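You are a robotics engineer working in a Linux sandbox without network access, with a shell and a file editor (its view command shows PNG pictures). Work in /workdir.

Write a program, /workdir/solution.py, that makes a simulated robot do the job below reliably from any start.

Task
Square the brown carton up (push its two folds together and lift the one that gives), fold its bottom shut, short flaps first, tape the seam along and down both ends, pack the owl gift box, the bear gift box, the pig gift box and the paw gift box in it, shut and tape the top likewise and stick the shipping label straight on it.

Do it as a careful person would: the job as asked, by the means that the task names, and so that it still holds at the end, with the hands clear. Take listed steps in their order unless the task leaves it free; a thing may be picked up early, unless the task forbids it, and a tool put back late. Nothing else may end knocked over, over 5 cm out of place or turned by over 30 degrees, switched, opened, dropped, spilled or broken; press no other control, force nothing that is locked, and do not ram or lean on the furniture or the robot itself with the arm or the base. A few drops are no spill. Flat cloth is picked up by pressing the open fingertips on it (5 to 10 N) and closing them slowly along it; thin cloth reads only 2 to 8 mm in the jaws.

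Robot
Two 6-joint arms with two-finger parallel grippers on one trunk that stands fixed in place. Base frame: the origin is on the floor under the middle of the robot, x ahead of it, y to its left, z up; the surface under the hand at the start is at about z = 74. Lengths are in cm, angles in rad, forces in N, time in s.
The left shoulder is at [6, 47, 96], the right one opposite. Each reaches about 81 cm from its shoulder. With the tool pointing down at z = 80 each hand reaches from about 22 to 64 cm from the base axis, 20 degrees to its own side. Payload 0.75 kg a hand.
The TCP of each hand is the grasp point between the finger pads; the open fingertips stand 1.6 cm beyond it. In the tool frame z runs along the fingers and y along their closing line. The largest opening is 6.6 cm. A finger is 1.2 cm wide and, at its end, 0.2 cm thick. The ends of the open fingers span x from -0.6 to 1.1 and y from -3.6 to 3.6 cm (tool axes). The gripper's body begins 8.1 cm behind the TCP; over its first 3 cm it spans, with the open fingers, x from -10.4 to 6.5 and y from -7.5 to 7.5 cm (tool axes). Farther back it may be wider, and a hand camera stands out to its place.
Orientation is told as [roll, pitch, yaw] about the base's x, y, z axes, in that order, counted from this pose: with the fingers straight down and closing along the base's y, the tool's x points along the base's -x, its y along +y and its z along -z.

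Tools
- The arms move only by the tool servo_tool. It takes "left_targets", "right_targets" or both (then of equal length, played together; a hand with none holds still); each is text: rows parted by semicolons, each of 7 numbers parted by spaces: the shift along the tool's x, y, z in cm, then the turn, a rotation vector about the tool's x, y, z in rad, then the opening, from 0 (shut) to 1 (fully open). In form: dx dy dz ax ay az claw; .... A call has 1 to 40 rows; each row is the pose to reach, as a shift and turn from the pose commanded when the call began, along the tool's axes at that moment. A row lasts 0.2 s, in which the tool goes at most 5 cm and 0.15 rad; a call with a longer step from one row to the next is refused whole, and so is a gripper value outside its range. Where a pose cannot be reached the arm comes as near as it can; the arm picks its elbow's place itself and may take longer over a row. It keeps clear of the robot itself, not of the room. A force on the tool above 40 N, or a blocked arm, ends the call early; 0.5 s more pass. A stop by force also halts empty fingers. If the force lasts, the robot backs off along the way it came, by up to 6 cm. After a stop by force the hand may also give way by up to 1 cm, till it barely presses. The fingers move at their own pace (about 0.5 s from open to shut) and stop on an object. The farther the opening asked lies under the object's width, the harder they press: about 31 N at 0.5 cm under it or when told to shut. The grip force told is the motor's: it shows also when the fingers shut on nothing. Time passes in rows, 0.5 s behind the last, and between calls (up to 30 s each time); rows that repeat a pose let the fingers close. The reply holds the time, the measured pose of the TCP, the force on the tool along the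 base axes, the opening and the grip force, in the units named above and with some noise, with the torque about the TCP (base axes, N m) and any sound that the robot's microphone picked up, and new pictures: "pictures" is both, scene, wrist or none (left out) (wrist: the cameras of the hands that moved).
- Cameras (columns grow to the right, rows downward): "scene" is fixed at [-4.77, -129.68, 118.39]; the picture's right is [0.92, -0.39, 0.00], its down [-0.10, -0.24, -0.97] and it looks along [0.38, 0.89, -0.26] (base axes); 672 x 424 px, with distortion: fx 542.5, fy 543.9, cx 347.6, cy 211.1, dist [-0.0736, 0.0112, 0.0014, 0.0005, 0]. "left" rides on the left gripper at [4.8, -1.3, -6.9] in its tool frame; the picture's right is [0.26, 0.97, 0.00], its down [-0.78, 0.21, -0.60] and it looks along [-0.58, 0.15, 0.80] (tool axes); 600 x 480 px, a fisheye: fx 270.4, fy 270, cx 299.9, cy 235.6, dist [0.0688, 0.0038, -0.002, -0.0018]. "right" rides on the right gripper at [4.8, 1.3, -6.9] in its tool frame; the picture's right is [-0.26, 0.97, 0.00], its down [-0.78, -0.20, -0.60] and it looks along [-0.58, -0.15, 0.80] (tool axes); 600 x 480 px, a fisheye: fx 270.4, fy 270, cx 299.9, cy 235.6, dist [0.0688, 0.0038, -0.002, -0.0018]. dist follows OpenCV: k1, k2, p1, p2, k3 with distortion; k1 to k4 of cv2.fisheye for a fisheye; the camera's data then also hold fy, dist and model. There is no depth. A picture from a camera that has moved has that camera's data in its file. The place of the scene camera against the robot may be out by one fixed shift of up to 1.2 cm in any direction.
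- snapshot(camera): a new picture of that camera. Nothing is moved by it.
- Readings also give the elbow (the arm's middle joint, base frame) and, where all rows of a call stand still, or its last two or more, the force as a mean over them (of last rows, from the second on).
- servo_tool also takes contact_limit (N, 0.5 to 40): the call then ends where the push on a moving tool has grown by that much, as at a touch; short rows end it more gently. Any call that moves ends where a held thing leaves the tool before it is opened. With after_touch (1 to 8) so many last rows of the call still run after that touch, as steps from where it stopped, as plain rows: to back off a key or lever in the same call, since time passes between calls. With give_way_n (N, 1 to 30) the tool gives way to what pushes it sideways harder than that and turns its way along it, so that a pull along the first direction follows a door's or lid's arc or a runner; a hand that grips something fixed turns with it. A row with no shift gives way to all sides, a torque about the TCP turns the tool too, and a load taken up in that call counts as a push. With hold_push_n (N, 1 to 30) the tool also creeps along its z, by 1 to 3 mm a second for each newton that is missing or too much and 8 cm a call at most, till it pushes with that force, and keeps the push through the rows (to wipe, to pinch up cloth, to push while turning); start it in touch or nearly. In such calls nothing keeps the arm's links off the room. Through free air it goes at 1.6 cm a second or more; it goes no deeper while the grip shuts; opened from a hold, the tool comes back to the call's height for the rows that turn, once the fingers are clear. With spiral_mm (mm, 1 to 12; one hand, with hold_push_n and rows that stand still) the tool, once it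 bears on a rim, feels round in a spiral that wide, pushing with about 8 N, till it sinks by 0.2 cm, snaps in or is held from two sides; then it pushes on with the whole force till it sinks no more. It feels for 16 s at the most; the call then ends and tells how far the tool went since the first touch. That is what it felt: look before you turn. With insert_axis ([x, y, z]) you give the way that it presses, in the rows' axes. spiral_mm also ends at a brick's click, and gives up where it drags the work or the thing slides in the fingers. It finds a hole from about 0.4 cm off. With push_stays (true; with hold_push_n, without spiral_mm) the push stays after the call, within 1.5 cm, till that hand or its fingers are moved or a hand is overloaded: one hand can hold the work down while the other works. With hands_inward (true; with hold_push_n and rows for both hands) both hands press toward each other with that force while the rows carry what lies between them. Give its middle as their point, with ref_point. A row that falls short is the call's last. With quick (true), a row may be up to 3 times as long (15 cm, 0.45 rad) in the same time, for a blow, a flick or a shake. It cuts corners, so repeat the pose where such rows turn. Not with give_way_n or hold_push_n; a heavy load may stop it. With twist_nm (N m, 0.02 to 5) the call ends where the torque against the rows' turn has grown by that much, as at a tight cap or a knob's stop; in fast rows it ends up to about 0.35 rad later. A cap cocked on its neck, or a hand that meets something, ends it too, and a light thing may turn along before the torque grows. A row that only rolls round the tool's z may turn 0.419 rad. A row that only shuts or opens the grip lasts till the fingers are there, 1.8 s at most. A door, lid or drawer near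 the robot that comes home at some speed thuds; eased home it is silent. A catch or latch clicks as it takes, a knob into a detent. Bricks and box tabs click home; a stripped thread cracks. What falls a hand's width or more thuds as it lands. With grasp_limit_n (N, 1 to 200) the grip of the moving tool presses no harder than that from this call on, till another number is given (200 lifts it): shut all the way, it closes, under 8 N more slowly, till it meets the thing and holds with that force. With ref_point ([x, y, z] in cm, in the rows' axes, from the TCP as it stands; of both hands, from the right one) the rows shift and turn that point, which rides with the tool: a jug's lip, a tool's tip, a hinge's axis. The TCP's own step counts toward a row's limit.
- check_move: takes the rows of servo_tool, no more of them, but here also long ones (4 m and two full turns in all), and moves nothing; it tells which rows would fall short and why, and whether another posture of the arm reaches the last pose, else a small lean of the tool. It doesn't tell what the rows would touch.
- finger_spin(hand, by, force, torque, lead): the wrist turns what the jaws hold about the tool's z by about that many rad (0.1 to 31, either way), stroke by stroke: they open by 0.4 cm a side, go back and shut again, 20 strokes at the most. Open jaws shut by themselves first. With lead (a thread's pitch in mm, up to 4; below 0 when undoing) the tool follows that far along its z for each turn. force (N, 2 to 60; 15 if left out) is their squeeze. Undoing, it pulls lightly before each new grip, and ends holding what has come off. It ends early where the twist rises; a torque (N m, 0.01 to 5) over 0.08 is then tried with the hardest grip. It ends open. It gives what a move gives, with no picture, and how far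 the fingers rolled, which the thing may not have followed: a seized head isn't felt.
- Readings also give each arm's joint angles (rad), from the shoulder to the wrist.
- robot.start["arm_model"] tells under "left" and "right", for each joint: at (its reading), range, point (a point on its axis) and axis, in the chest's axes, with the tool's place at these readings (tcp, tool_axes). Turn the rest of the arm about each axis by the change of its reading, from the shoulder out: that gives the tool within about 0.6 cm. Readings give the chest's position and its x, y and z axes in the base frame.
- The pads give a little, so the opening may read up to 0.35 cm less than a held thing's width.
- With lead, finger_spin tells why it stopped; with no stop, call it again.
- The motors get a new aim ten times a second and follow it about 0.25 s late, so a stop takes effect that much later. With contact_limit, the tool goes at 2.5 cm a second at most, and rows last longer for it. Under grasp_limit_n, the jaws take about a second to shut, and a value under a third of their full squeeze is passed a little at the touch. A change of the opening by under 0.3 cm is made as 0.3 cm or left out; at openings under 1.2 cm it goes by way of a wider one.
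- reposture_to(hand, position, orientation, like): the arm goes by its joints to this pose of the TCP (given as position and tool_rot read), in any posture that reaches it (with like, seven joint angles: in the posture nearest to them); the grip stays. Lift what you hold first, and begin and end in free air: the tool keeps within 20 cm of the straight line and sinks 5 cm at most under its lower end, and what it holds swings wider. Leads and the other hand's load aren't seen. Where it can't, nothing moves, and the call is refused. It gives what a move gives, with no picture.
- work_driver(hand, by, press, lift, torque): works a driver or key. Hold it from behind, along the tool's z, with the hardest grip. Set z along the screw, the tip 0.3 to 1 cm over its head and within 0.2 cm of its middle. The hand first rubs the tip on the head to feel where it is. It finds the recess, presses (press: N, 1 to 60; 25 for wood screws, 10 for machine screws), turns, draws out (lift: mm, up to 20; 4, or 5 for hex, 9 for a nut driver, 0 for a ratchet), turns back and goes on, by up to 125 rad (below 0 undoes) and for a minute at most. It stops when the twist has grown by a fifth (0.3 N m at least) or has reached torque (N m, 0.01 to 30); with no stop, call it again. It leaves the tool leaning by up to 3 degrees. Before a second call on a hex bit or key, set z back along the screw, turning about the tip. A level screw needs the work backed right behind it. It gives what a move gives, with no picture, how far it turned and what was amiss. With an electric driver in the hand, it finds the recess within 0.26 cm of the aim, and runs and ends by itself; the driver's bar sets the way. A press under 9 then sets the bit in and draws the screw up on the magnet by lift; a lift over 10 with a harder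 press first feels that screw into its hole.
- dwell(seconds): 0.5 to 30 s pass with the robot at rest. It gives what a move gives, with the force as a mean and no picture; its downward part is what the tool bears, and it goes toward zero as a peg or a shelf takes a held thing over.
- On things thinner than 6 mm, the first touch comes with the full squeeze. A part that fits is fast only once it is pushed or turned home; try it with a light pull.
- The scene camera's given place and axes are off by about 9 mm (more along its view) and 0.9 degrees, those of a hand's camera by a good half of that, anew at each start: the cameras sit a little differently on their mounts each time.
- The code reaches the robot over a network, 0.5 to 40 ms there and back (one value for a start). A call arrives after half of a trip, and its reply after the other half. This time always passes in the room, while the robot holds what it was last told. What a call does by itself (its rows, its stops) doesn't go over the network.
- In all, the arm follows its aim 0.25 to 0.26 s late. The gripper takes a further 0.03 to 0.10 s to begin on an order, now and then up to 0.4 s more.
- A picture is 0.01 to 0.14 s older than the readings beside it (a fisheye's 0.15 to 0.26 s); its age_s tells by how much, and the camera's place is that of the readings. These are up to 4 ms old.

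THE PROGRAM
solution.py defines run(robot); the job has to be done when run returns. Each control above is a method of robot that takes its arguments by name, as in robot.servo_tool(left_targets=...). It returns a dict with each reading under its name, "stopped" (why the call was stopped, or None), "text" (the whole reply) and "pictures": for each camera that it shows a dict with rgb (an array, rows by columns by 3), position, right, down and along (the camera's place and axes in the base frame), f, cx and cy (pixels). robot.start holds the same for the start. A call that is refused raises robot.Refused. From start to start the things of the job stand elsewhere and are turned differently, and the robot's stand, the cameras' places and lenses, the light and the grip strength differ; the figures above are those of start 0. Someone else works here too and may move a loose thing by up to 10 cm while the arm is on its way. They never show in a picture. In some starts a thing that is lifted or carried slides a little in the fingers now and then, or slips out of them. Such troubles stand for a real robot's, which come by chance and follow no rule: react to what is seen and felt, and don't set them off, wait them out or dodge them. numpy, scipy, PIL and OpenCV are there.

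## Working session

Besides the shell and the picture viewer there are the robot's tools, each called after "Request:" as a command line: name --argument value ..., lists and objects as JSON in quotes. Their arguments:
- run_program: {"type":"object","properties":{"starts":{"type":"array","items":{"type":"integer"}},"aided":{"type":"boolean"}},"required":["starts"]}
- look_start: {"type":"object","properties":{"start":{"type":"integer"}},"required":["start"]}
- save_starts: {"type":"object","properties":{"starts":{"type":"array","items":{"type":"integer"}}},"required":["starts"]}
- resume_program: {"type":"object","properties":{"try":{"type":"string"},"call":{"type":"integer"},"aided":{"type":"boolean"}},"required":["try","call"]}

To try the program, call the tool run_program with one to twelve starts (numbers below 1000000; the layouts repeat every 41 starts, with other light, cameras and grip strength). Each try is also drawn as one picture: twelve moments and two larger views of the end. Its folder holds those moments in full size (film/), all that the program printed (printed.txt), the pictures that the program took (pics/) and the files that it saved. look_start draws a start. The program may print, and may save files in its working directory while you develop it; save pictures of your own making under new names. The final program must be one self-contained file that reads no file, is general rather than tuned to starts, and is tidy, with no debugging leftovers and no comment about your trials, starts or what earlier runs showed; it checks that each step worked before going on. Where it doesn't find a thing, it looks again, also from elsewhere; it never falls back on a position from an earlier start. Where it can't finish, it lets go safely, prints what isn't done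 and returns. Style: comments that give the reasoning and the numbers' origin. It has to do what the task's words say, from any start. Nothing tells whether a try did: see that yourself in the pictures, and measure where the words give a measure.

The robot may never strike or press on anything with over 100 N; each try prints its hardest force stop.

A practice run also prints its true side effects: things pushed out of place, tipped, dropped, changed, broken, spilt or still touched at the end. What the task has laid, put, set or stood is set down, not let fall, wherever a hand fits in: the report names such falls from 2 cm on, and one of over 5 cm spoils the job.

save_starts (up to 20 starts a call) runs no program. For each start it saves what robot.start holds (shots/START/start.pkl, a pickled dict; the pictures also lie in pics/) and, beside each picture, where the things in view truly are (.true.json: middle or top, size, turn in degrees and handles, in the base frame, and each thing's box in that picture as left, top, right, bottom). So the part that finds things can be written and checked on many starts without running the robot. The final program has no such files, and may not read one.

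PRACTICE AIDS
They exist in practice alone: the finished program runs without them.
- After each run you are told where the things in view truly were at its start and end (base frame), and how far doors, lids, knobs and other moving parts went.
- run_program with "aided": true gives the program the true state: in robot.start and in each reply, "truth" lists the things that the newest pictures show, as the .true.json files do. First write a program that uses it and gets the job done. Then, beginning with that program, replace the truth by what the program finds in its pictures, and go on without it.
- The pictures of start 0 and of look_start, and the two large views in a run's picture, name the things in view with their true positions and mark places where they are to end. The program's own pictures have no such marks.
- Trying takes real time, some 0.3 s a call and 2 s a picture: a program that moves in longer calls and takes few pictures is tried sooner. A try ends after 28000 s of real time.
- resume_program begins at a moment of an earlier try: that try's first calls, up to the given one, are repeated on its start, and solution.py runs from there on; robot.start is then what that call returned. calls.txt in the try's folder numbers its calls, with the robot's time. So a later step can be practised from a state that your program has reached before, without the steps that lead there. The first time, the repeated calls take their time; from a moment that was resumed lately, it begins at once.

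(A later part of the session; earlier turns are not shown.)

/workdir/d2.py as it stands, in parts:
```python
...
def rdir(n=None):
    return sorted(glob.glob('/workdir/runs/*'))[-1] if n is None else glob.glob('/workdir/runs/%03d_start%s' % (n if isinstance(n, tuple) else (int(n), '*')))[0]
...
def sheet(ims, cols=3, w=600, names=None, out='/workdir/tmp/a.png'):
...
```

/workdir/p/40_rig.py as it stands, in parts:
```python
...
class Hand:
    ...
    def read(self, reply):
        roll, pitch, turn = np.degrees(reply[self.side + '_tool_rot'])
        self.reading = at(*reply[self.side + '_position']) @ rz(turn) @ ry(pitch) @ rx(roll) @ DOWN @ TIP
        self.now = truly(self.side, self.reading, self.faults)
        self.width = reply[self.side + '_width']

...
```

```bash
cd /workdir && ls runs/108_start75/pics/*.png | xargs -n1 basename | tr '\n' ' '; awk '$2>600 {printf "%s:%s:%s ", $1,$2,substr($4,1,2)}' runs/108_start75/calls.txt; ls runs/108_start75/film; sed -n 120,200p d2.py
```

```text
000_left.png 000_right.png 000_scene.png 001_left.png 002_right.png 003_scene.png 008_left.png 011_left.png 016_right.png 020_right.png 023_right.png 027_right.png 031_right.png 035_right.png 038_right.png 042_right.png 046_right.png 049_right.png 053_right.png 057_right.png 063_left.png 066_left.png 070_left.png 073_left.png 077_left.png 081_left.png 084_left.png 088_left.png 091_left.png 095_left.png 096_scene.png 099_left.png 106_left.png 113_left.png 114_scene.png 117_left.png 123_left.png 124_scene.png 127_left.png 134_left.png 141_left.png 142_scene.png 145_left.png 152_left.png 158_left.png 159_scene.png 162_left.png 169_left.png 176_right.png 177_scene.png 180_right.png 181_scene.png 187_right.png 188_scene.png 192_left.png 193_right.png 194_scene.png 204_right.png 205_scene.png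 209_left.png 210_right.png 211_scene.png 221_right.png 222_scene.png 226_left.png 227_right.png 228_scene.png 249_right.png 250_scene.png 254_right.png 255_scene.png 266_left.png 267_scene.png 271_left.png 272_right.png 273_scene.png 281_left.png 282_scene.png 286_left.png 287_right.png 288_scene.png 296_left.png 297_scene.png 300_left.png 301_scene.png 305_right.png 306_scene.png 315_left.png 316_scene.png 320_left.png 321_right.png 322_scene.png 330_left.png 331_scene.png 334_left.png 335_scene.png 339_right.png 340_scene.png 349_left.png 350_scene.png 354_left.png 355_right.png 356_scene.png 364_left.png 365_scene.png 369_right.png 370_scene.png 373_right.png 374_scene.png 380_left.png 381_scene.png 386_left.png 387_scene.png 389_right.png 390_scene.png 393_right.png 394_scene.png 415_right.png 416_scene.png 422_right.png 423_scene.png 424_right.png 428_left.png 429_scene.png 430_left.png 435_left.png 436_scene.png 440_right.png 441_scene.png 444_right.png 445_scene.png 451_left.png 452_scene.png 457_left.png 458_scene.png 460_right.png 461_scene.png 464_right.png 465_scene.png 476_right.png 477_scene.png 484_left.png 485_scene.png 489_right.png 490_scene.png 493_right.png 494_scene.png 500_left.png 501_scene.png 506_left.png 507_scene.png 509_right.png 510_scene.png 513_right.png 514_scene.png 262:600.9:se 263:602.8:se 264:603.8:dw 265:603.8:sn 266:603.8:sn 267:607.2:se 268:608.2:dw 269:608.2:sn 270:608.3:sn 271:615.7:se 272:618.8:se 273:619.8:dw 274:619.8:sn 275:619.9:sn 276:622.9:se 277:624.4:se 278:627.3:se 279:629.0:se 280:630.9:se 281:635.3:se 282:641.7:se 283:642.7:dw 284:642.7:sn 285:642.8:sn 286:645.6:se 287:648.0:se 288:649.0:dw 289:649.0:sn 290:649.1:sn 291:649.1:sn 292:658.6:se 293:660.6:dw 294:664.3:se 295:668.4:se 296:671.6:se 297:672.6:se 298:673.6:dw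 299:673.6:sn 300:673.7:sn 301:690.4:se 302:691.4:dw 303:691.4:sn 304:691.4:sn 305:697.0:se 306:700.9:se 307:701.9:dw 308:701.9:sn 309:702.0:sn 310:704.9:se 311:706.5:se 312:708.6:se 313:710.1:se 314:712.0:se 315:716.4:se 316:722.6:se 317:723.6:dw 318:723.6:sn 319:723.6:sn 320:727.4:se 321:729.7:se 322:730.7:dw 323:730.7:sn 324:730.8:sn 325:730.8:sn 326:739.5:se 327:760.0:dw 328:765.5:se 329:768.0:se 330:769.2:se 331:770.2:dw 332:770.2:sn 333:770.2:sn 334:782.1:se 335:785.8:se 336:786.8:dw 337:786.8:sn 338:786.9:sn 339:794.2:se 340:795.2:dw 341:795.2:sn 342:795.3:sn 343:798.3:se 344:800.0:se 345:801.6:se 346:805.1:se 347:806.1:dw 348:806.1:sn 349:806.1:sn 350:807.5:se 351:811.8:se 352:812.5:se 353:813.5:dw 354:813.5:sn 355:813.5:sn 356:819.3:dw 357:819.3:sn 358:819.3:sn 359:827.2:se 360:828.2:dw 361:828.2:sn 362:828.3:sn 363:831.6:se 364:838.3:se 365:846.5:se 366:850.4:se 367:852.9:se 368:856.2:se 369:856.9:se 370:865.5:se 371:872.8:se 372:874.5:se 373:875.9:se 374:877.2:se 375:878.5:se 376:882.0:se 377:885.5:se 378:889.7:se 379:898.4:se 380:901.9:se 381:902.9:dw 382:902.9:sn 383:903.0:sn 384:905.5:se 385:906.8:se 386:909.1:se 387:913.5:se 388:914.5:dw 389:914.5:sn 390:914.5:sn 391:920.0:sn 392:925.7:se 393:928.9:se 394:929.9:dw 395:929.9:sn 396:930.0:sn 397:930.6:sn 398:932.6:dw 399:935.9:se 400:939.7:se 401:940.7:dw 402:940.7:sn 403:940.8:sn 404:960.5:se 405:964.2:se 406:965.2:dw 407:965.2:sn 408:965.3:sn 409:971.8:se 410:972.8:dw 411:972.8:sn 412:972.8:sn 413:975.9:se 414:977.4:se 415:979.1:se 416:983.1:se 417:984.1:dw 418:984.1:sn 419:984.1:sn 420:985.4:se 421:989.7:se 422:990.4:se 423:991.4:dw 424:991.4:sn 425:991.5:sn 426:993.0:dw 427:993.0:sn 428:993.1:sn 429:1000.9:se 430:1001.9:dw 431:1001.9:sn 432:1002.0:sn 433:1005.5:se 434:1012.2:se 435:1020.3:se 436:1024.2:se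 437:1026.2:se 438:1028.2:dw 439:1031.6:se 440:1040.3:se 441:1042.6:se 442:1043.6:dw 443:1043.6:sn 444:1043.7:sn 445:1046.0:se 446:1047.3:se 447:1049.6:se 448:1057.6:se 449:1064.5:se 450:1065.5:dw 451:1065.5:sn 452:1065.6:sn 453:1085.2:se 454:1089.0:se 455:1090.0:dw 456:1090.0:sn 457:1090.0:sn 458:1097.7:se 459:1098.7:dw 460:1098.7:sn 461:1098.8:sn 462:1102.0:se 463:1103.6:se 464:1105.3:se 465:1109.2:se 466:1110.2:dw 467:1110.2:sn 468:1110.3:sn 469:1111.5:se 470:1115.8:se 471:1116.6:se 472:1117.6:dw 473:1117.6:sn 474:1117.6:sn 475:1119.2:dw 476:1119.2:sn 477:1119.2:sn 478:1127.3:se 479:1128.3:dw 480:1128.3:sn 481:1128.4:sn 482:1131.8:se 483:1138.5:se 484:1146.9:se 485:1150.8:se 486:1152.9:se 487:1156.2:se 488:1157.0:se 489:1165.5:se 490:1166.8:se 491:1168.8:dw 492:1172.4:se 493:1181.2:se 494:1187.0:se 00_0s.png
01_115s.png
02_242s.png
03_471s.png
04_620s.png
05_770s.png
06_819s.png
07_941s.png
08_991s.png
09_1066s.png
10_1110s.png
11_1187s.png
    return E, C['T']
def look_at(r, k, L=None):
    """(eyes, views, before, after, true, look) of a logged look"""
    L = L or log_of(r); F = pickle.load(open(rdir(r) + '/crc.pkl', 'rb')); l = L['looks'][k]; V = []
    for c, crc, pose in l['views']: v = View(c, picture(F[crc]), l['arms']); v.pose = pose; V.append(v)
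    E = object.__new__(Eyes); E.scene = SimpleNamespace(blocks=lambda *a: [Block(*b) for b in l['others']], things={l['name']: thaw(l['before'])}); E.casts = l['casts']
    E.rig = SimpleNamespace(random=np.random.default_rng(0), wait=lambda s: 0, hands={s: SimpleNamespace(now=l.get('tip')) for s in SIDES}); E.view = lambda c: [v for v in V if v.camera == c][0]
    return E, V, thaw(l['before']), thaw(l['after']), thaw(l['true']), l
def looks_sheet(r, ks, w=450, cols=4):
    ims = []
    for k in ks:
        E, V, b, a, t, l = look_at(r, k); ims += [show(v, a, t)[::-1, ::-1] if v.camera in SIDES else show(v, a, t) for v in V]
    sheet(ims, cols, w)
def trace(r, t0, t1, side=RIGHT, F=np.eye(4), P=np.eye(4)):
    for rep, h in log_of(r)['calls']:
        if t0 <= rep['t'] <= t1:
            a, n, f = h[side]; R = F[:3, :3].T
            print(rep['t'], 'aim', place(inv(F) @ a @ P).round(1), 'miss', (R @ place((n - a) @ P)).round(1), '%.0f°' % apart(a, n)[1], 'F', (R @ f).round(), 'felt', -(R @ rep[side + '_wrist_force']).round(), rep.get('heard') or '')
def film(r, t):
    return min(glob.glob(rdir(r) + '/film/*'), key=lambda f: abs(float(f.split('_')[-1][:-5]) - t))
def legs(r, end='top', t0=0):
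    last = None
    for s in log_of(r)['shots']:
        if s['reply']['t'] < t0: continue
        v = tuple(round(s['T'].get(f'brown carton {n} {end} flap', {'now': np.nan})['now'], 1) for n in ('left', 'right', 'front', 'back'))
        if v != last: print(int(s['reply']['t']), v, end='; ')
        last = v
    print()

def freeze(x): return (type(x).__name__, {k: v for k, v in vars(x).items() if k != 'parts'}) if isinstance(x, Thing) else x
def dry_at(n, k):
    S = pickle.load(open(f'/workdir/tmp/dry{n}_{k}.pkl', 'rb')); job = Job(SimpleNamespace(Refused=KeyError, start=shot(n)[0]))
    job.things.update({k: thaw(v) for k, v in S['things'].items()}); job.scene.edge, job.scene.bare = S['map']
    for k, v in S['job'].items(): setattr(job, k, thaw(v))
    return job
def pics_of(r): return sorted(glob.glob(rdir(r) + '/pics/*.png'), key=lambda f: (int(os.path.basename(f).split('_')[0]), f))
def replay_survey(r, hook=None):
    """the survey of a final-build try, from its pictures alone"""
    S = shot(0)[0]; rig = Rig(SimpleNamespace(start=S), Scene()); E = Eyes(rig); fs = pics_of(r)
    mount = {s: inv(rig.hands[s].reading) @ View(s, S['pictures'][s]).pose for s in SIDES}
    def put(s, pose): h = rig.hands[s]; h.reading = pose; h.now = h.aim = truly(s, pose, h.faults)
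    for s, f in zip(SIDES, fs): put(s, load(f).pose @ inv(mount[s]))
    fs = fs[3:]
    def snapshot(camera):
        f = next(f for f in fs if f.endswith(camera + '.png')); fs.remove(f)
        if camera in SIDES: put(camera, load(f).pose @ inv(mount[camera]))
        return {'pictures': {camera: picture(f)}}
    rig.robot.snapshot = snapshot; rig.wait = lambda s: 0; rig.travel = lambda *a: 0; rig.rest = lambda *ss: [put(s, REST[s]) for s in ss]
    if hook: hook(E)
    E.survey(); return E
```

```bash
cd /workdir && cat > tmp/v.py <<'EOF'
import sys
exec(open('/workdir/d2.py').read())
r = (int(sys.argv[1]), int(sys.argv[2])); d = rdir(r)
cols, w = int(sys.argv[3]), int(sys.argv[4])
fs = [glob.glob(f'{d}/pics/{int(n):03d}_*.png')[0] for n in sys.argv[5:]]
sheet(fs, cols, w)
EOF
python3 tmp/v.py 108 75 4 440 281 282 286 288 296 297 300 301 315 316 320 322 330 331 334 335
```

```text
(no output)
```

View /workdir/tmp/a.png

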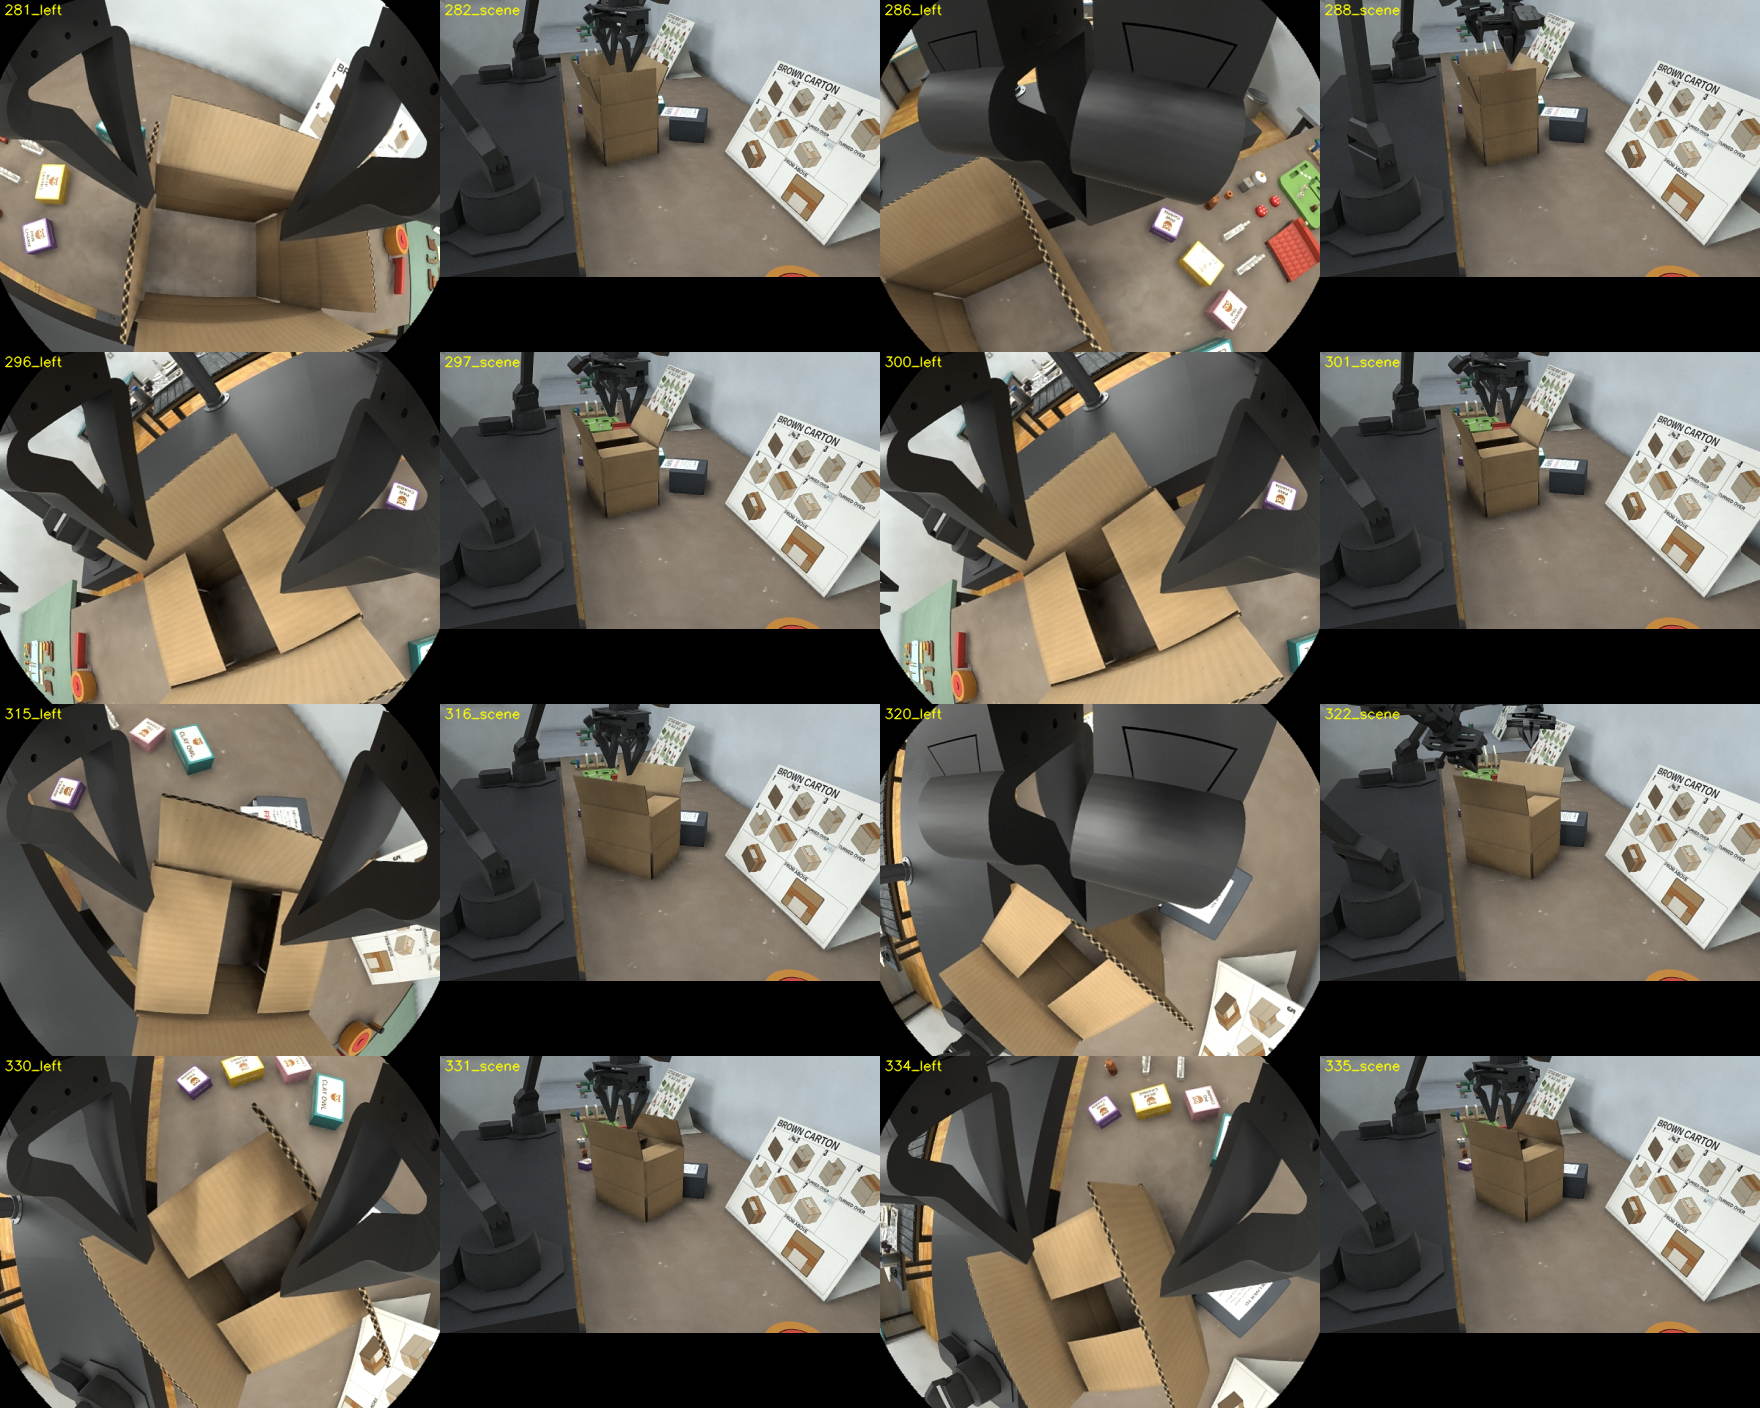

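```bash
cd /workdir && python3 tmp/v.py 108 75 3 560 321 349 350 354 355 356 364 365 380; cat p/70_plans.py | sed -n 200,300p
```

```text
         + o.lift * vec(1, 1, 1, 1, 1, 1, 0))
    track = (at(x, y, z) @ rz(yaw(middle) + share * wrap(yaw(goal.pose) + o.turn - yaw(middle)))
             @ rx(tipped) @ at(z=WALL / 2))
    paths = chain(tube.pose @ at(0, vec(0.5, 0), vec(11, 0)) @ slanted, track @ grip, at(z=9.5) @ track[:, -1:] @ grip)
    cost = (o.lean / 15) ** 2 + o.short / 2 + o.lift / 20
    blocks = scene.blocks('carton')
    frames = chain(np.tile(tube.pose, (1, 2, 1, 1)), track, track[:, -1:])
    sweeps = moved(track, tube.bulk)
    cost = cost[:, 0] + np.maximum(2 - scene.gaps(sweeps, blocks).min((1, 2)), 0) ** 2
    flap = Block(frames @ tube.parts[3].pose @ at(z=-1.5), tube.parts[3].half, 9)
    return scene.best(RIGHT, paths, 0.9, blocks + [flap], o, cost)


# ---- Flaps

def flap_way(flap, other, angle):
    """A fingertip's way from above and beside a flap round its crease, in the crease's frame. It
    goes nearer to the crease as the flap turns in, not to run off it.

    If the two flaps stand unlike, pushing both would shove the carton aside. Then the one that is
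    further in goes first, and pins the carton down for the other."""
    if angle < 0:
        stages = np.linspace(max(flap, other), angle, 4)
    elif min(flap, other) > 45 or abs(flap - other) < 15:
        stages = np.linspace(min(flap, other, 50), angle, 4)
    else:
        stages = (min(flap, 50), 90, 90, angle) if flap > other else (flap, flap, 90, angle)
    angles = np.interp(np.linspace(0, 3, 10), range(4), stages)
    radii = np.interp(angles * np.sign(angle), (-45, 0, 45, 90, 130), (7, 6.3, 6.3, 5.3, 4.8))
    ends = vec(FLAP, radii[0]) * sin(angles[0])
    beside = ends.min() - 2.7 if angle > 0 else ends.max() + 2.9
    above = max(FLAP * cos(flap) + 3, FLAP * cos(other) + 3, 7)
    return at(np.r_[beside, beside, radii * sin(angles)], 0,
              np.r_[above, radii[0] * cos(angles[0]), radii * cos(angles)])


def plan_bend(scene, carton, pair, angle):
    """Both hands at once push opposite flaps, so that the light carton stays where it is."""
    # Past 90 degrees a finger that leans more would bear on the rim.
    lean = 10 if angle < 0 else 42 if angle <= 90 else 0
    o = options(lean=lean + vec(0, -12, 8), tilt=(0, -15, 15, -28, 28, -40, 40), roll=ALL_ROUND, y=(0, -2, 2))
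    cost = ((o.lean - lean) / 15) ** 2 + (o.tilt / 35) ** 2 + (o.roll % 90) / 200 + (o.y / 2) ** 2
    hands = at(0, o.y) @ pointing(0, o.lean, o.roll, o.tilt)
    panels = [block for i, block in enumerate(carton.blocks()) if i not in pair]
    blocks = scene.blocks('carton') + worked_on(panels, 3)
    creases = carton.pose @ carton.but(skew=0).creases  # a flap that is led askew may catch on the rim
    leftness = norm(place(creases) - SHOULDER[RIGHT]) - norm(place(creases) - SHOULDER[LEFT])
    pair = sorted(pair, key=lambda flap: -leftness[flap])
    return best_pair(*(
        scene.ranked(side, creases[flaps[0]] @ flap_way(*carton.flaps[flaps], angle) @ hands, 0,
                     blocks, o, cost, enough=1.5, count=50)
        for side, flaps in zip(SIDES, (pair, pair[::-1]))))


def plan_slide(scene, carton, goal, side=RIGHT, beside=NOTHING):
    """One flap is pinched down to its crease, and the carton is led over the table by it."""
    standing = [i for i in range(4) if abs(carton.flaps[i]) < 55]
    expect(standing, 'no flap stands up to lead the carton by')
    o = options(flap=standing, roll=(90, -90), tilt=(0, -15, 15), short=(0.8, 2.5))
    flap = o.flap.astype(int)
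    share = vec(0, 0, 0.25, 0.5, 0.75, 1, 1)
    track = (at(*np.outer(place(goal.pose) - place(carton.pose), share)) @ carton.pose
             @ rz(share * wrap(yaw(goal.pose) - yaw(carton.pose), 180)))
    creases = track @ carton.creases[flap] @ ry(carton.flaps[flap])
    paths = creases @ at(z=o.short + vec(10, 0, 0, 0, 0, 0, 10)) @ pointing(0, 0, o.roll, o.tilt)
    cost = (o.tilt / 20) ** 2 + o.short / 2 + (carton.flaps[flap] / 40) ** 2
    edge = Block(creases @ at(z=FLAP / 2 - 1.5), vec(0.2, WIDTH, FLAP / 2), 9)
    return scene.best(side, paths, 0.6, scene.blocks('carton') + [edge], o, cost, beside=beside)


# ---- Taping

# The nose-heavy gun may swivel in the fingers until its handle rests against the palm. So the
# hand takes it leaning most of that way, and the carton is taped where both leans are in reach.
GUN_HANG, GUN_STOP = 43, 60


def gun_grip(hang):
    """The hand in the gun's frame: at the front of the handle, which is nearest to its balance,
    and with the camera toward the nose, so that the handle has room to swivel up."""
    return at(4.85) @ pointing(0, hang, 180) @ PAD


def gun_at(x, z, tilt):
    """The gun in the carton's frame, with its roller at x and z and its handle `tilt` ahead. It is
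    aimed beside the seam by what the wrist gives under its weight."""
    return at(x, -0.5, z) @ ry(90 + tilt) @ rx(-90) @ at(*-Gun.ROLLER)


def plan_take_gun(scene, gun):
    """The wrist's end stop may be in the way; a grip a little askew just turns the gun."""
    o = options(askew=(0, -4, 4, -8, 8, -12, 12), hang=GUN_HANG - vec(0, 7, 14))
    paths = gun.pose @ at(4.85, 0, vec(13, 5, 0)) @ rz(o.askew) @ at(-4.85) @ gun_grip(o.hang)
    scene = scene.without('gun')
    scene.bare = np.maximum(scene.bare, 3)  # there is no other grip, whatever lies near
    return scene.best(RIGHT, paths, 0.8, scene.blocks(), o,
                      (o.askew / 10) ** 2 + ((o.hang - GUN_HANG) / 12) ** 2, enough=1)


def plan_right_gun(scene, gun, home):
    """A fallen gun is led over the table by its handle, as far toward its place as the arm can.
```

View /workdir/tmp/a.png

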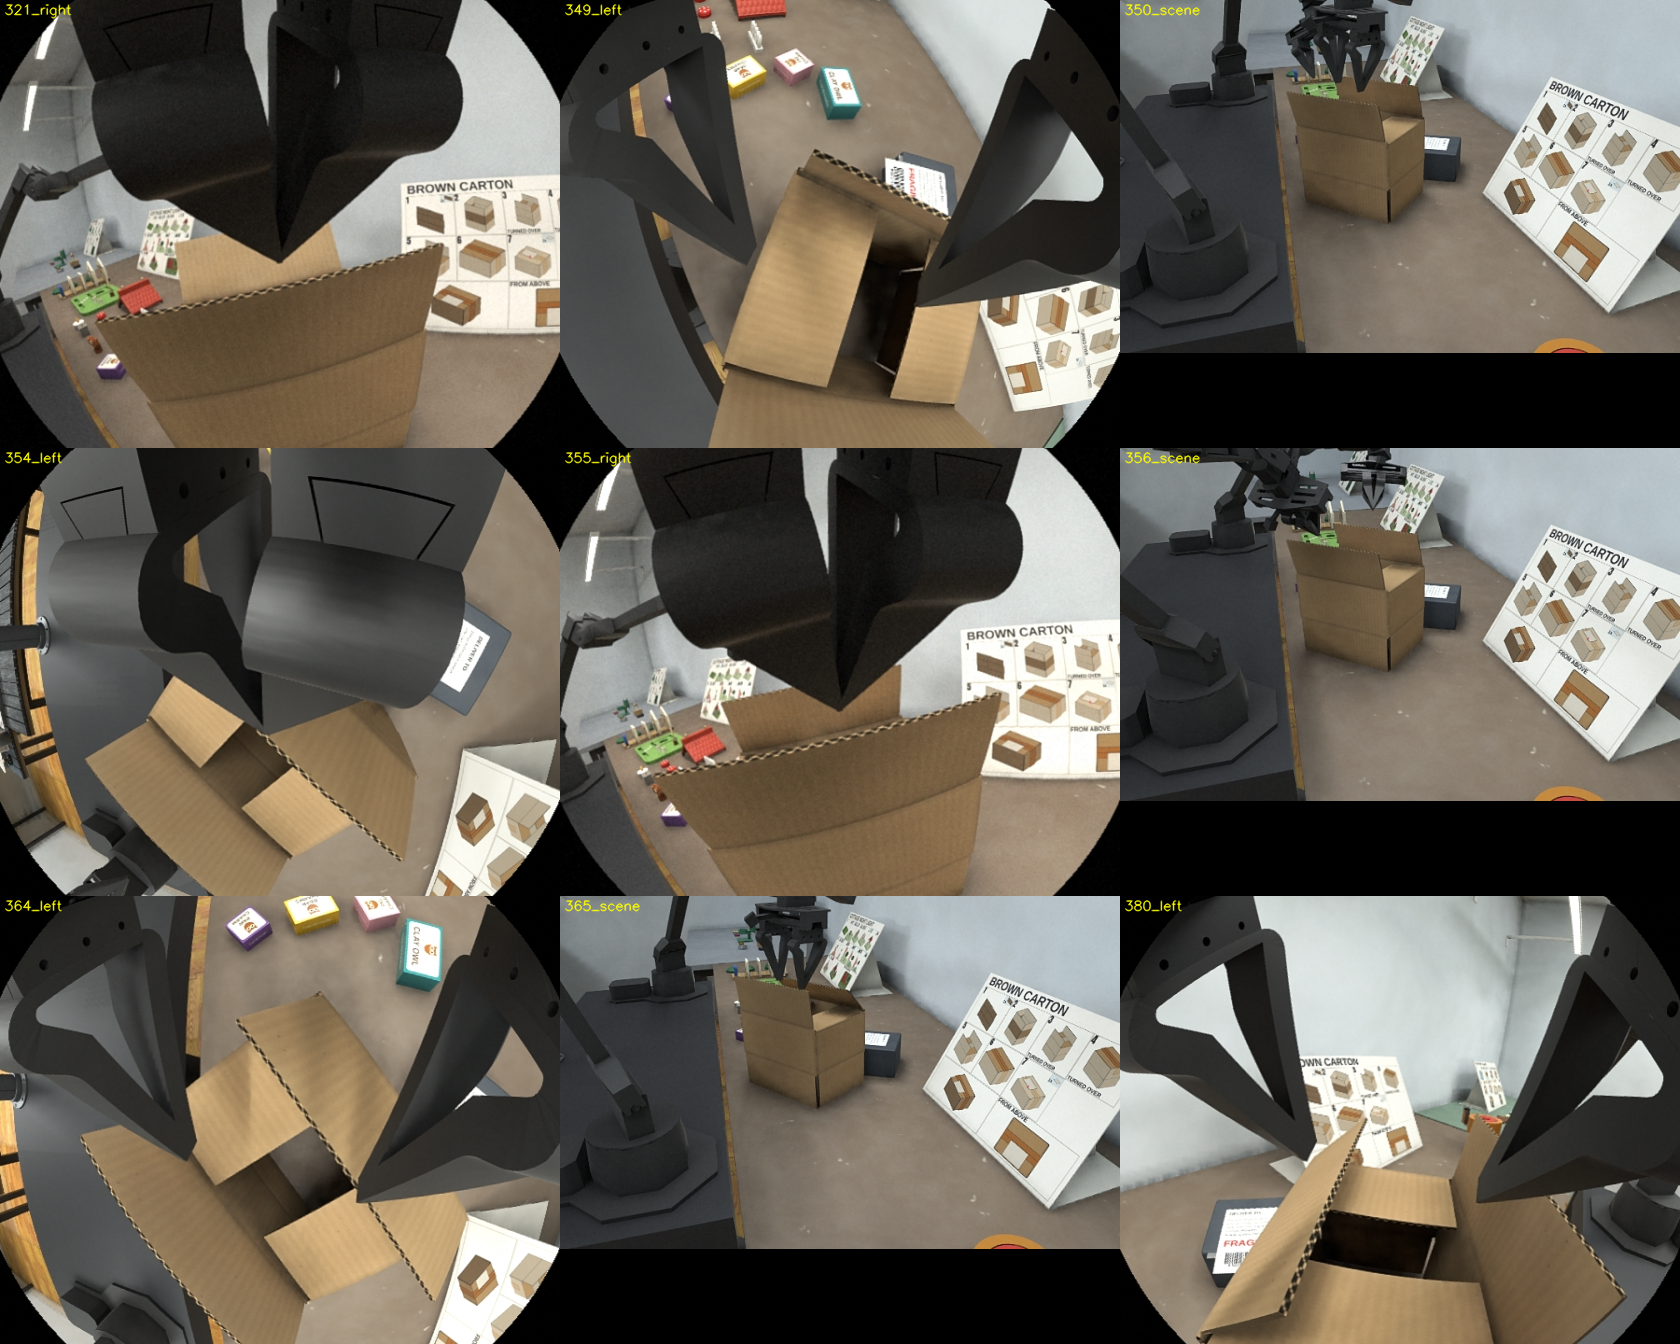

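```bash
cd /workdir && for s in 76 101; do ls runs/108_start$s/pics/*.png | xargs -n1 basename | sed 's/.png//;s/_left/l/;s/_right/r/;s/_scene/s/' | tail -n +50 | tr '\n' ' '; echo; done; awk '$2>500 {printf "%s:%s:%s ", $1,$2,substr($4,1,2)}' runs/108_start76/calls.txt
```

```text
172r 173s 183r 184s 188l 189r 190s 212r 213s 216r 217s 228l 229s 233l 234r 235s 243l 244s 249l 250r 251s 259l 260s 263l 264s 268r 269s 278l 279s 283l 284r 285s 293l 294s 298r 299s 302r 303s 309l 310s 315l 316s 318r 319s 323r 324s 341r 342s 350r 351s 352r 356l 357s 358l 
175s 185r 186s 190l 191r 192s 214r 215s 218r 219s 229l 230s 234l 235r 236s 244l 245s 248l 249s 253l 254s 258r 259s 268l 269s 274l 275r 276s 284l 285s 288l 289s 294l 295r 296s 306l 307s 311r 312s 315r 316s 322l 323s 328l 329s 331r 332s 338r 339s 346l 347s 351r 352s 355r 356s 362l 363s 368l 369s 371r 372s 378r 379s 386l 387s 391r 392s 395r 396s 402l 403s 408l 409s 411r 412s 418r 419s 426l 427s 431r 432s 435r 436s 442l 443s 448l 449s 451r 452s 458r 459s 466l 467s 471r 472s 475r 476s 482l 483s 488l 489s 491r 492s 498r 499s 506l 507s 511r 512s 515r 516s 522l 523s 528l 529s 531r 532s 538r 539s 546l 547s 
224:503.6:se 225:505.3:se 226:506.4:dw 227:506.4:sn 228:506.4:sn 229:509.7:se 230:510.7:dw 231:510.8:sn 232:510.9:sn 233:518.3:se 234:522.8:se 235:523.8:dw 236:523.8:sn 237:523.9:sn 238:526.9:se 239:528.4:se 240:529.7:se 241:531.2:se 242:533.2:se 243:537.7:se 244:542.9:se 245:543.9:dw 246:543.9:sn 247:544.0:sn 248:548.6:se 249:551.0:se 250:552.0:dw 251:552.0:sn 252:552.1:sn 253:552.2:sn 254:559.0:se 255:579.5:dw 256:583.9:se 257:586.2:se 258:587.4:se 259:588.4:dw 260:588.4:sn 261:588.5:sn 262:595.7:se 263:598.0:se 264:599.0:dw 265:599.0:sn 266:599.1:sn 267:605.4:se 268:606.4:dw 269:606.5:sn 270:606.5:sn 271:609.6:se 272:611.1:se 273:612.7:se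 274:616.6:se 275:617.6:dw 276:617.6:sn 277:617.7:sn 278:619.0:se 279:623.4:se 280:624.1:se 281:625.1:dw 282:625.1:sn 283:625.2:sn 284:626.8:dw 285:626.8:sn 286:626.9:sn 287:635.8:se 288:636.9:se 289:637.9:dw 290:637.9:sn 291:638.0:sn 292:641.4:se 293:648.1:se 294:656.4:se 295:660.4:se 296:663.1:se 297:666.4:se 298:667.2:se 299:675.7:se 300:683.2:se 301:685.0:se 302:688.1:se 303:691.6:se 304:695.8:se 305:704.5:se 306:705.5:dw 307:705.5:sn 308:705.6:sn 309:707.7:se 310:709.8:dw 311:712.5:se 312:721.2:se 313:727.2:se 314:727.9:se 315:728.9:dw 316:729.0:sn 317:729.0:sn 318:729.6:sn 319:737.4:se 320:741.0:se 321:742.0:dw 322:742.0:sn 323:742.1:sn 324:742.8:sn 325:744.9:dw 
```

View /workdir/runs/108_start76/film.png

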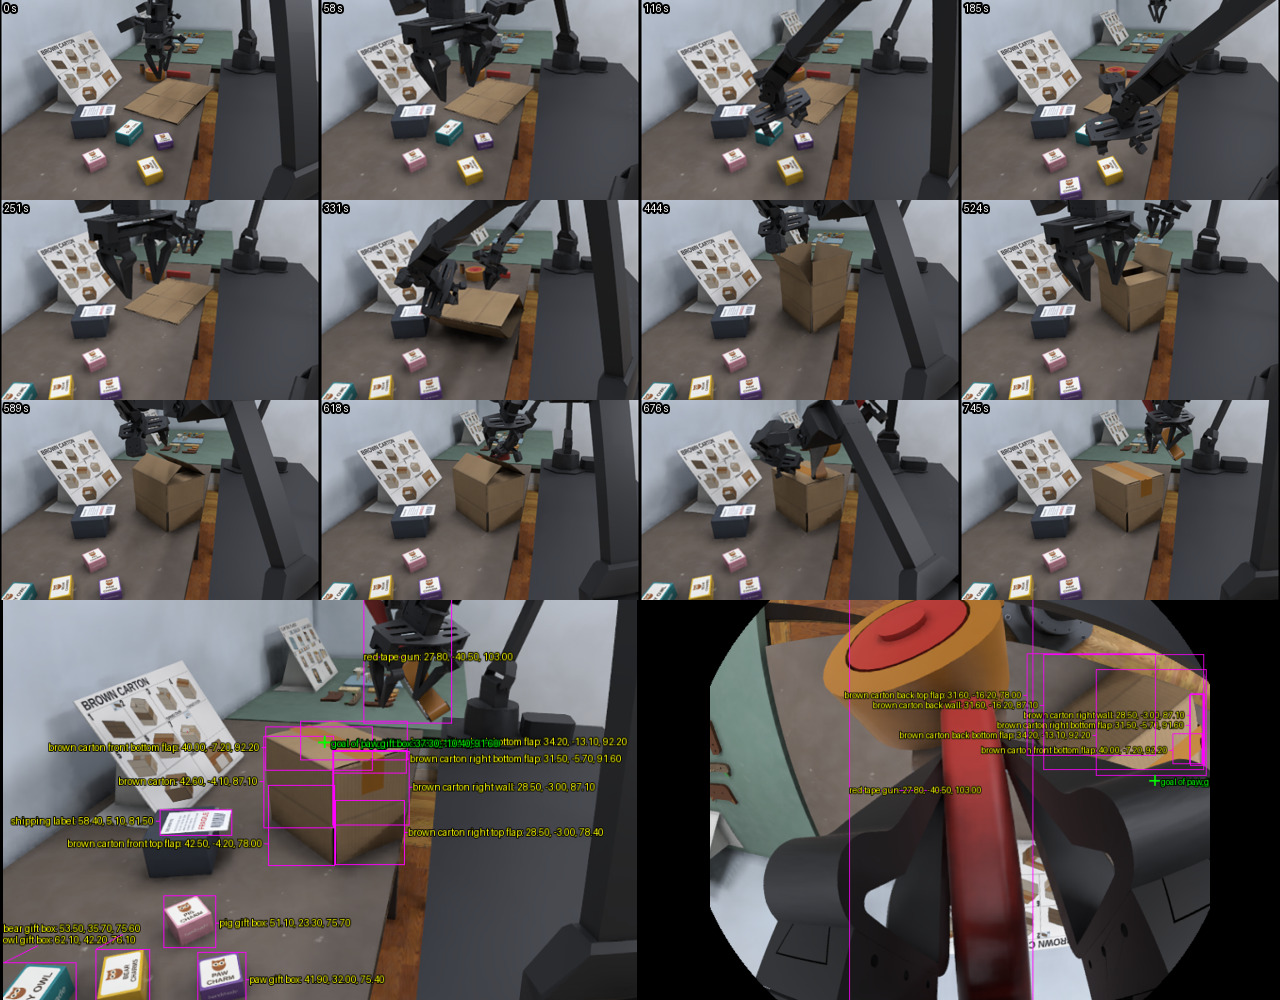

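```bash
cd /workdir && cat p/40_rig.py; python3 tmp/v.py 108 76 3 500 298 302 341
```

```text
# ==== Driving the arms ============================================================================
# The joints are springs with friction. Each is sent further than it is meant to go: by what its
# friction holds back, by what it sags, and by what a wanted push or a load bends it. The figures
# come from comparing commands with readings, in free air and pressing on the table.

FRICTION = vec(0.2, 0.63, 0.4, 0.3, 0.3, 0.3)
SAG = vec(0, 0.23, 0.11, 0, 0, 0)
STIFFNESS = vec(6000, 24000, 22000, 7800, 3700, 1040)  # N cm for each radian
JAW = 6.6
REST = {side: at(30, -38 * MIRROR[side], 106) @ pointing(20 * MIRROR[side], 0) for side in SIDES}

# A waypoint with the force that the hand is to exert there.
Push = namedtuple('Push', 'pose force')
# What a hand carries, in the hand's frame; `contact` is the point with which it pushes.
Load = namedtuple('Load', 'bulk grip weight balance contact', defaults=[NOTHING, None, 0.0, 0 * Z, 0 * Z])


class Hand:
    """One hand: where it is meant to be (`aim`), was sent (`sent`) and is (`now`)."""

    def __init__(self, side, reply):
        self.side, self.load, self.faults = side, Load(), np.zeros(9)
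        self.read(reply)
        self.claw = min(self.width / JAW, 1.0)
        self.halt()

    def read(self, reply):
        roll, pitch, turn = np.degrees(reply[self.side + '_tool_rot'])
        self.reading = at(*reply[self.side + '_position']) @ rz(turn) @ ry(pitch) @ rx(roll) @ DOWN @ TIP
        self.now = truly(self.side, self.reading, self.faults)
        self.width = reply[self.side + '_width']

    def correct(self, faults):
        self.faults = self.faults + faults
        now = truly(self.side, self.reading, self.faults)
        self.aim, self.now = now @ inv(self.now) @ self.aim, now

    def halt(self):
        self.aim, self.sent = self.now, self.reading
        self.force, self.drag = 0 * Z, SAG / FRICTION

    @property
    def miss(self):
        return place((self.now - self.aim) @ at(*self.load.contact))

    def hold(self, thing, grip):
        self.load = Load(moved(inv(grip), thing.bulk), grip, thing.WEIGHT,
                         *apply(inv(grip), [thing.BALANCE, thing.CONTACT]))

    def trim(self, share):
        """Rows count from the robot's last command, which is never told. A hand that rests off
        its aim in free air shows that this lies elsewhere than thought."""
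        self.sent = self.sent @ blend(at(), inv(self.aim) @ self.now, share)

    def bulk(self):
        return arm_bulk(self.side, posture(self.side, self.now)[0], self.claw, self.load.bulk)

    def commands(self, poses, forces):
        """What to send so that the hand passes through these poses with these forces."""
        joints = posture(self.side, at(*-self.faults[6:]) @ [self.aim, *poses])[0]
        drags = []
        for step in wrap(np.diff(joints, axis=0)):
            self.drag = np.clip(self.drag + step / 0.23, -1, 1)
            drags.append(self.drag)
        joints = joints[1:]
        points = [self.load.contact, self.load.balance]
        nudged = tip_at(self.side, joints[:, None] + np.degrees(1e-4) * np.eye(6))
        levers = (apply(nudged, points) - apply(tip_at(self.side, joints), points)[:, None]) / 1e-4
        torques = np.einsum('njk,nk->nj', levers[:, :, 0], forces)
        torques += levers[:, :, 1, 2] * self.load.weight
        joints = joints - self.faults[:6] + FRICTION * drags - SAG + np.degrees(torques / STIFFNESS)
        return tip_at(self.side, np.clip(joints, JOINT_LOW, JOINT_HIGH))


class Rig:
    def __init__(self, robot, scene):
        self.robot, self.scene = robot, scene
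        self.hands = {side: Hand(side, robot.start) for side in SIDES}
        self.left, self.right = self.hands.values()
        self.heard = ''
        self.random = np.random.default_rng(0)

    def take(self, reply):
        for hand in self.hands.values():
            hand.read(reply)
        self.heard += str(reply.get('heard', ''))
        return reply

    def wait(self, seconds):
        calls = int(np.ceil(seconds / 30))
        for _ in range(calls):
            self.take(self.robot.dwell(seconds=max(seconds / calls, 0.5)))

    def send(self, commands, **limits):
        """Plays poses row by row. Tells whether a touch that was asked for ended them early."""
        for first in range(0, len(next(iter(commands.values()))), 40):
            rows = {}
            for side, poses in commands.items():
                hand, poses = self.hands[side], poses[first:first + 40]
                steps = to_steps(TIP @ inv(hand.sent) @ poses @ inv(TIP))
                rows[side + '_targets'] = '; '.join(
                    ' '.join('%.4f' % v for v in (*s[:3], *np.radians(s[3:]), hand.claw))
                    for s in steps)
                hand.sent = poses[-1]
            reply = self.take(self.robot.servo_tool(**rows, **limits))
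            why = reply['stopped'] or next((key for key in reply if 'out of reach' in key), None)
            if why:
                touched = 'contact_limit' in limits and 'as much as was asked' in why
                for side in SIDES:
                    if side in commands or side + ' hand' in why:
                        self.hands[side].halt()
                expect(touched, why)
                return True
        return False

    def move(self, ways, speed=8.0, stay=0, **limits):
        """Takes the hands straight from waypoint to waypoint, in step with each other.

        `ways` gives each hand its poses or pushes. A row lasts 0.2 s; in it a hand turns at most
        6.5 degrees and its push changes by at most 1.5 N, which bends the arm by up to 1.3 cm.
        """
        keys = {side: [Push(self.hands[side].aim, self.hands[side].force)]
                + [key if isinstance(key, Push) else Push(key, 0 * Z) for key in way]
                for side, way in ways.items()}
        poses, forces = ({side: [] for side in ways} for _ in range(2))
        for k in range(1, max(map(len, keys.values()))):
            legs = {side: (way[min(k, len(way)) - 1], way[min(k, len(way) - 1)])
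                    for side, way in keys.items()}
            rows = max(max(*np.divide(apart(a.pose, b.pose), (0.2 * speed, min(0.7 * speed, 6.5))),
                           norm(b.force - a.force) / 1.5, 1) for a, b in legs.values())
            shares = np.linspace(0, 1, int(np.ceil(rows)) + 1)[1:]
            for side, (a, b) in legs.items():
                poses[side] += list(blend(a.pose, b.pose, shares))
                forces[side] += list(a.force + np.outer(shares, b.force - a.force))
        commands = {}
        for side in ways:
            hand = self.hands[side]
            commands[side] = hand.commands(poses[side] + poses[side][-1:] * stay,
                                           np.array(forces[side] + forces[side][-1:] * stay))
            hand.aim, hand.force = keys[side][-1]
        # A trim, or friction that changes sides, may make a step too long for one row.
        legs = {side: list(zip([self.hands[side].sent, *way], way)) for side, way in commands.items()}
        rows = np.max([[np.divide(apart(*leg), (4.5, 8)) for leg in way] for way in legs.values()], (0, 2))
        return self.send({side: np.concatenate([blend(*leg, np.linspace(0, 1, int(n) + 2)[1:])
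                                                for leg, n in zip(way, rows)])
                          for side, way in legs.items()}, **limits)

    def glide(self, ways, speed=8.0):
        """A move that ends in free air, where the hands can be trimmed."""
        self.move(ways, speed)
        for side in ways:
            hand = self.hands[side]
            if not near(hand.aim, hand.now, 1.5, 6):
                hand.trim(1)
                self.move({side: [hand.aim]})
            hand.trim(0.6)

    def grip(self, side, claw, force=200):
        """Opens or shuts the fingers and tells the width at which they stand."""
        hand = self.hands[side]
        hand.claw = claw
        self.move({side: [Push(hand.aim, hand.force)]}, stay=3 if force == 200 else 7,
                  grasp_limit_n=force)
        return hand.width

    def press(self, side, pose, force, within=2.0):
        """Presses on a surface that is thought to lie at `pose`, and tells where it does lie.

        The arm is a spring, so the force is right only once the aim is where the hand is held.
        """
        hand, along, found = self.hands[side], force / norm(force), pose
        self.move({side: [Push(pose, hand.force if hand.force.any() else 0.3 * force), Push(pose, force)]}, 5)
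        for _ in range(3):
            sunk = hand.miss @ along
            found = at(*sunk * along) @ found
            expect(apart(found, pose)[0] < within, f'the {side} hand met no surface where expected')
            self.move({side: [Push(found, force)]})
            if abs(hand.miss @ along) < 0.2:
                break
        return found

    def travel(self, side, goal, claw=None):
        """Takes a hand to a pose in free air, round whatever is in the way."""
        hand = self.hands[side]
        if claw is None or hand.load.grip is not None:
            claw = hand.claw
        route = self.route(hand, goal, max(claw, hand.claw))
        hand.claw, poses = claw, []
        for first, last in zip(route, route[1:]):
            probe = tip_at(side, np.linspace(first, last, 21))
            rows = max(20 * np.max(np.transpose(apart(probe[:-1], probe[1:])) / (3.4, 6.3)),
                       np.abs(last - first).max() / 10)
            poses += list(tip_at(side, np.linspace(first, last, int(rows) + 2)[1:]))
        self.glide({side: poses}, 18)

    def route(self, hand, goal, claw):
        """Postures between which the joints can run evenly with 3 cm to spare, or near the two
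        ends with as much as there is. Ways round are drawn at random, mostly with the arm raised."""
        side, load = hand.side, hand.load.bulk
        ends, span = posture(side, np.array([hand.aim, goal]))
        expect(joint_room(ends[1], span[1]) > -0.3, f'a pose is out of the {side} arm\'s reach')
        least_joint_room = min(*joint_room(ends, span), 3) - 0.5
        blocks, beside = self.scene.blocks(), self.hands[OTHER[side]].bulk()
        end_bulk = arm_bulk(side, ends, claw, load)

        def gaps(bulk):
            return np.concatenate([self.scene.gaps(bulk, blocks, bare=-1), gap_to_itself(bulk, load)[..., None] + 2,
                                   gap_between(bulk, beside)[..., None] - 1], -1)

        def spare_at(joints):
            bulk, needed = arm_bulk(side, joints, claw, load), 3.0
            for end in end_bulk:
                gone = norm(bulk[..., :3] - end[:, :3]).max(-1, keepdims=True)
                needed = np.minimum(needed, gaps(end) + 0.15 * gone - 0.7)
            outward = apply(rz(-MIRROR[side] * joints[..., 0]) @ at(*-SHOULDER[side]) @ links(side, joints)[2], [0 * Z])
            return np.minimum(gaps(bulk) - needed, outward[..., 0] - 6).min(-1)

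        def spare(routes, samples):
            return spare_at(np.linspace(routes[:, :-1], routes[:, 1:], samples)).min((0, 2))

        def low_route():
            """The even way, with each pose raised or lowered to be low, free and near the one before."""
            heights = np.arange(-40, 25, 2)
            joints, span = posture(side, at(z=heights) @ tip_at(side, np.linspace(*ends, 36))[1:-1, None])
            lack = np.maximum(least_joint_room - joint_room(joints, span), -spare_at(joints))
            routes, sums = ends[None, :1], 0
            for stage, costs in zip([*joints, ends[1:]], [*heights + 60 * np.maximum(lack + 1, 0) ** 2, 0]):
                totals = sums + norm(stage[:, None] - routes[:, -1]) ** 2 / 6
                routes, sums = np.hstack([routes[totals.argmin(1)], stage[:, None]]), totals.min(1) + costs
            return routes[0]

        # A load is carried low, so that it doesn't fall far if it slips.
        if hand.load.weight and spare((route := low_route())[None], 4)[0] > -1.2:
            return route
        if spare(ends[None], 60)[0] >= 0:
            return ends
        nearest, most = None, -np.inf
        for spread in np.linspace(0.5, 2, 10):
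            shares = np.sort(np.clip(self.random.uniform(-0.4, 1.4, (30, 2, 6)), 0, 1), 1)
            vias = ends[0] + shares * (ends[1] - ends[0])
            vias += spread * self.random.normal((0, -14, -6, 0, 0, 0), (6, 12, 14, 8, 12, 8), vias.shape)
            routes = np.insert(np.clip(vias, JOINT_LOW + 6, JOINT_HIGH - 6), [0, 2], ends, axis=1)
            lengths = norm(np.diff(routes, axis=1) * (2, 2, 1.5, 1, 1, 0.7)).sum(1)
            rough = spare(routes, 8)
            for i in np.argsort(lengths - 1000 * np.minimum(rough, 0))[:3]:
                fine = spare(routes[[i]], 40)[0]
                if fine >= 0:
                    return routes[i]
                if fine > most:
                    nearest, most = routes[i], fine
        expect(most > -1.5, f'the {side} hand finds no free way')
        return nearest

    def back_off(self, side):
        """Out of whatever a hand was doing: back along its fingers, and up."""
        hand = self.hands[side]
        if hand.now[2, 3] < TABLE + 28:
            back = hand.now @ at(z=-5)
            self.move({side: [hand.now, back, at(z=8) @ back]}, 5)

    def rests(self, side):
        return near(self.hands[side].aim, REST[side], 3, 10)

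    def rest(self, *sides):
        for side in sides:
            if not self.rests(side):
                self.travel(side, REST[side], 1.0)
```

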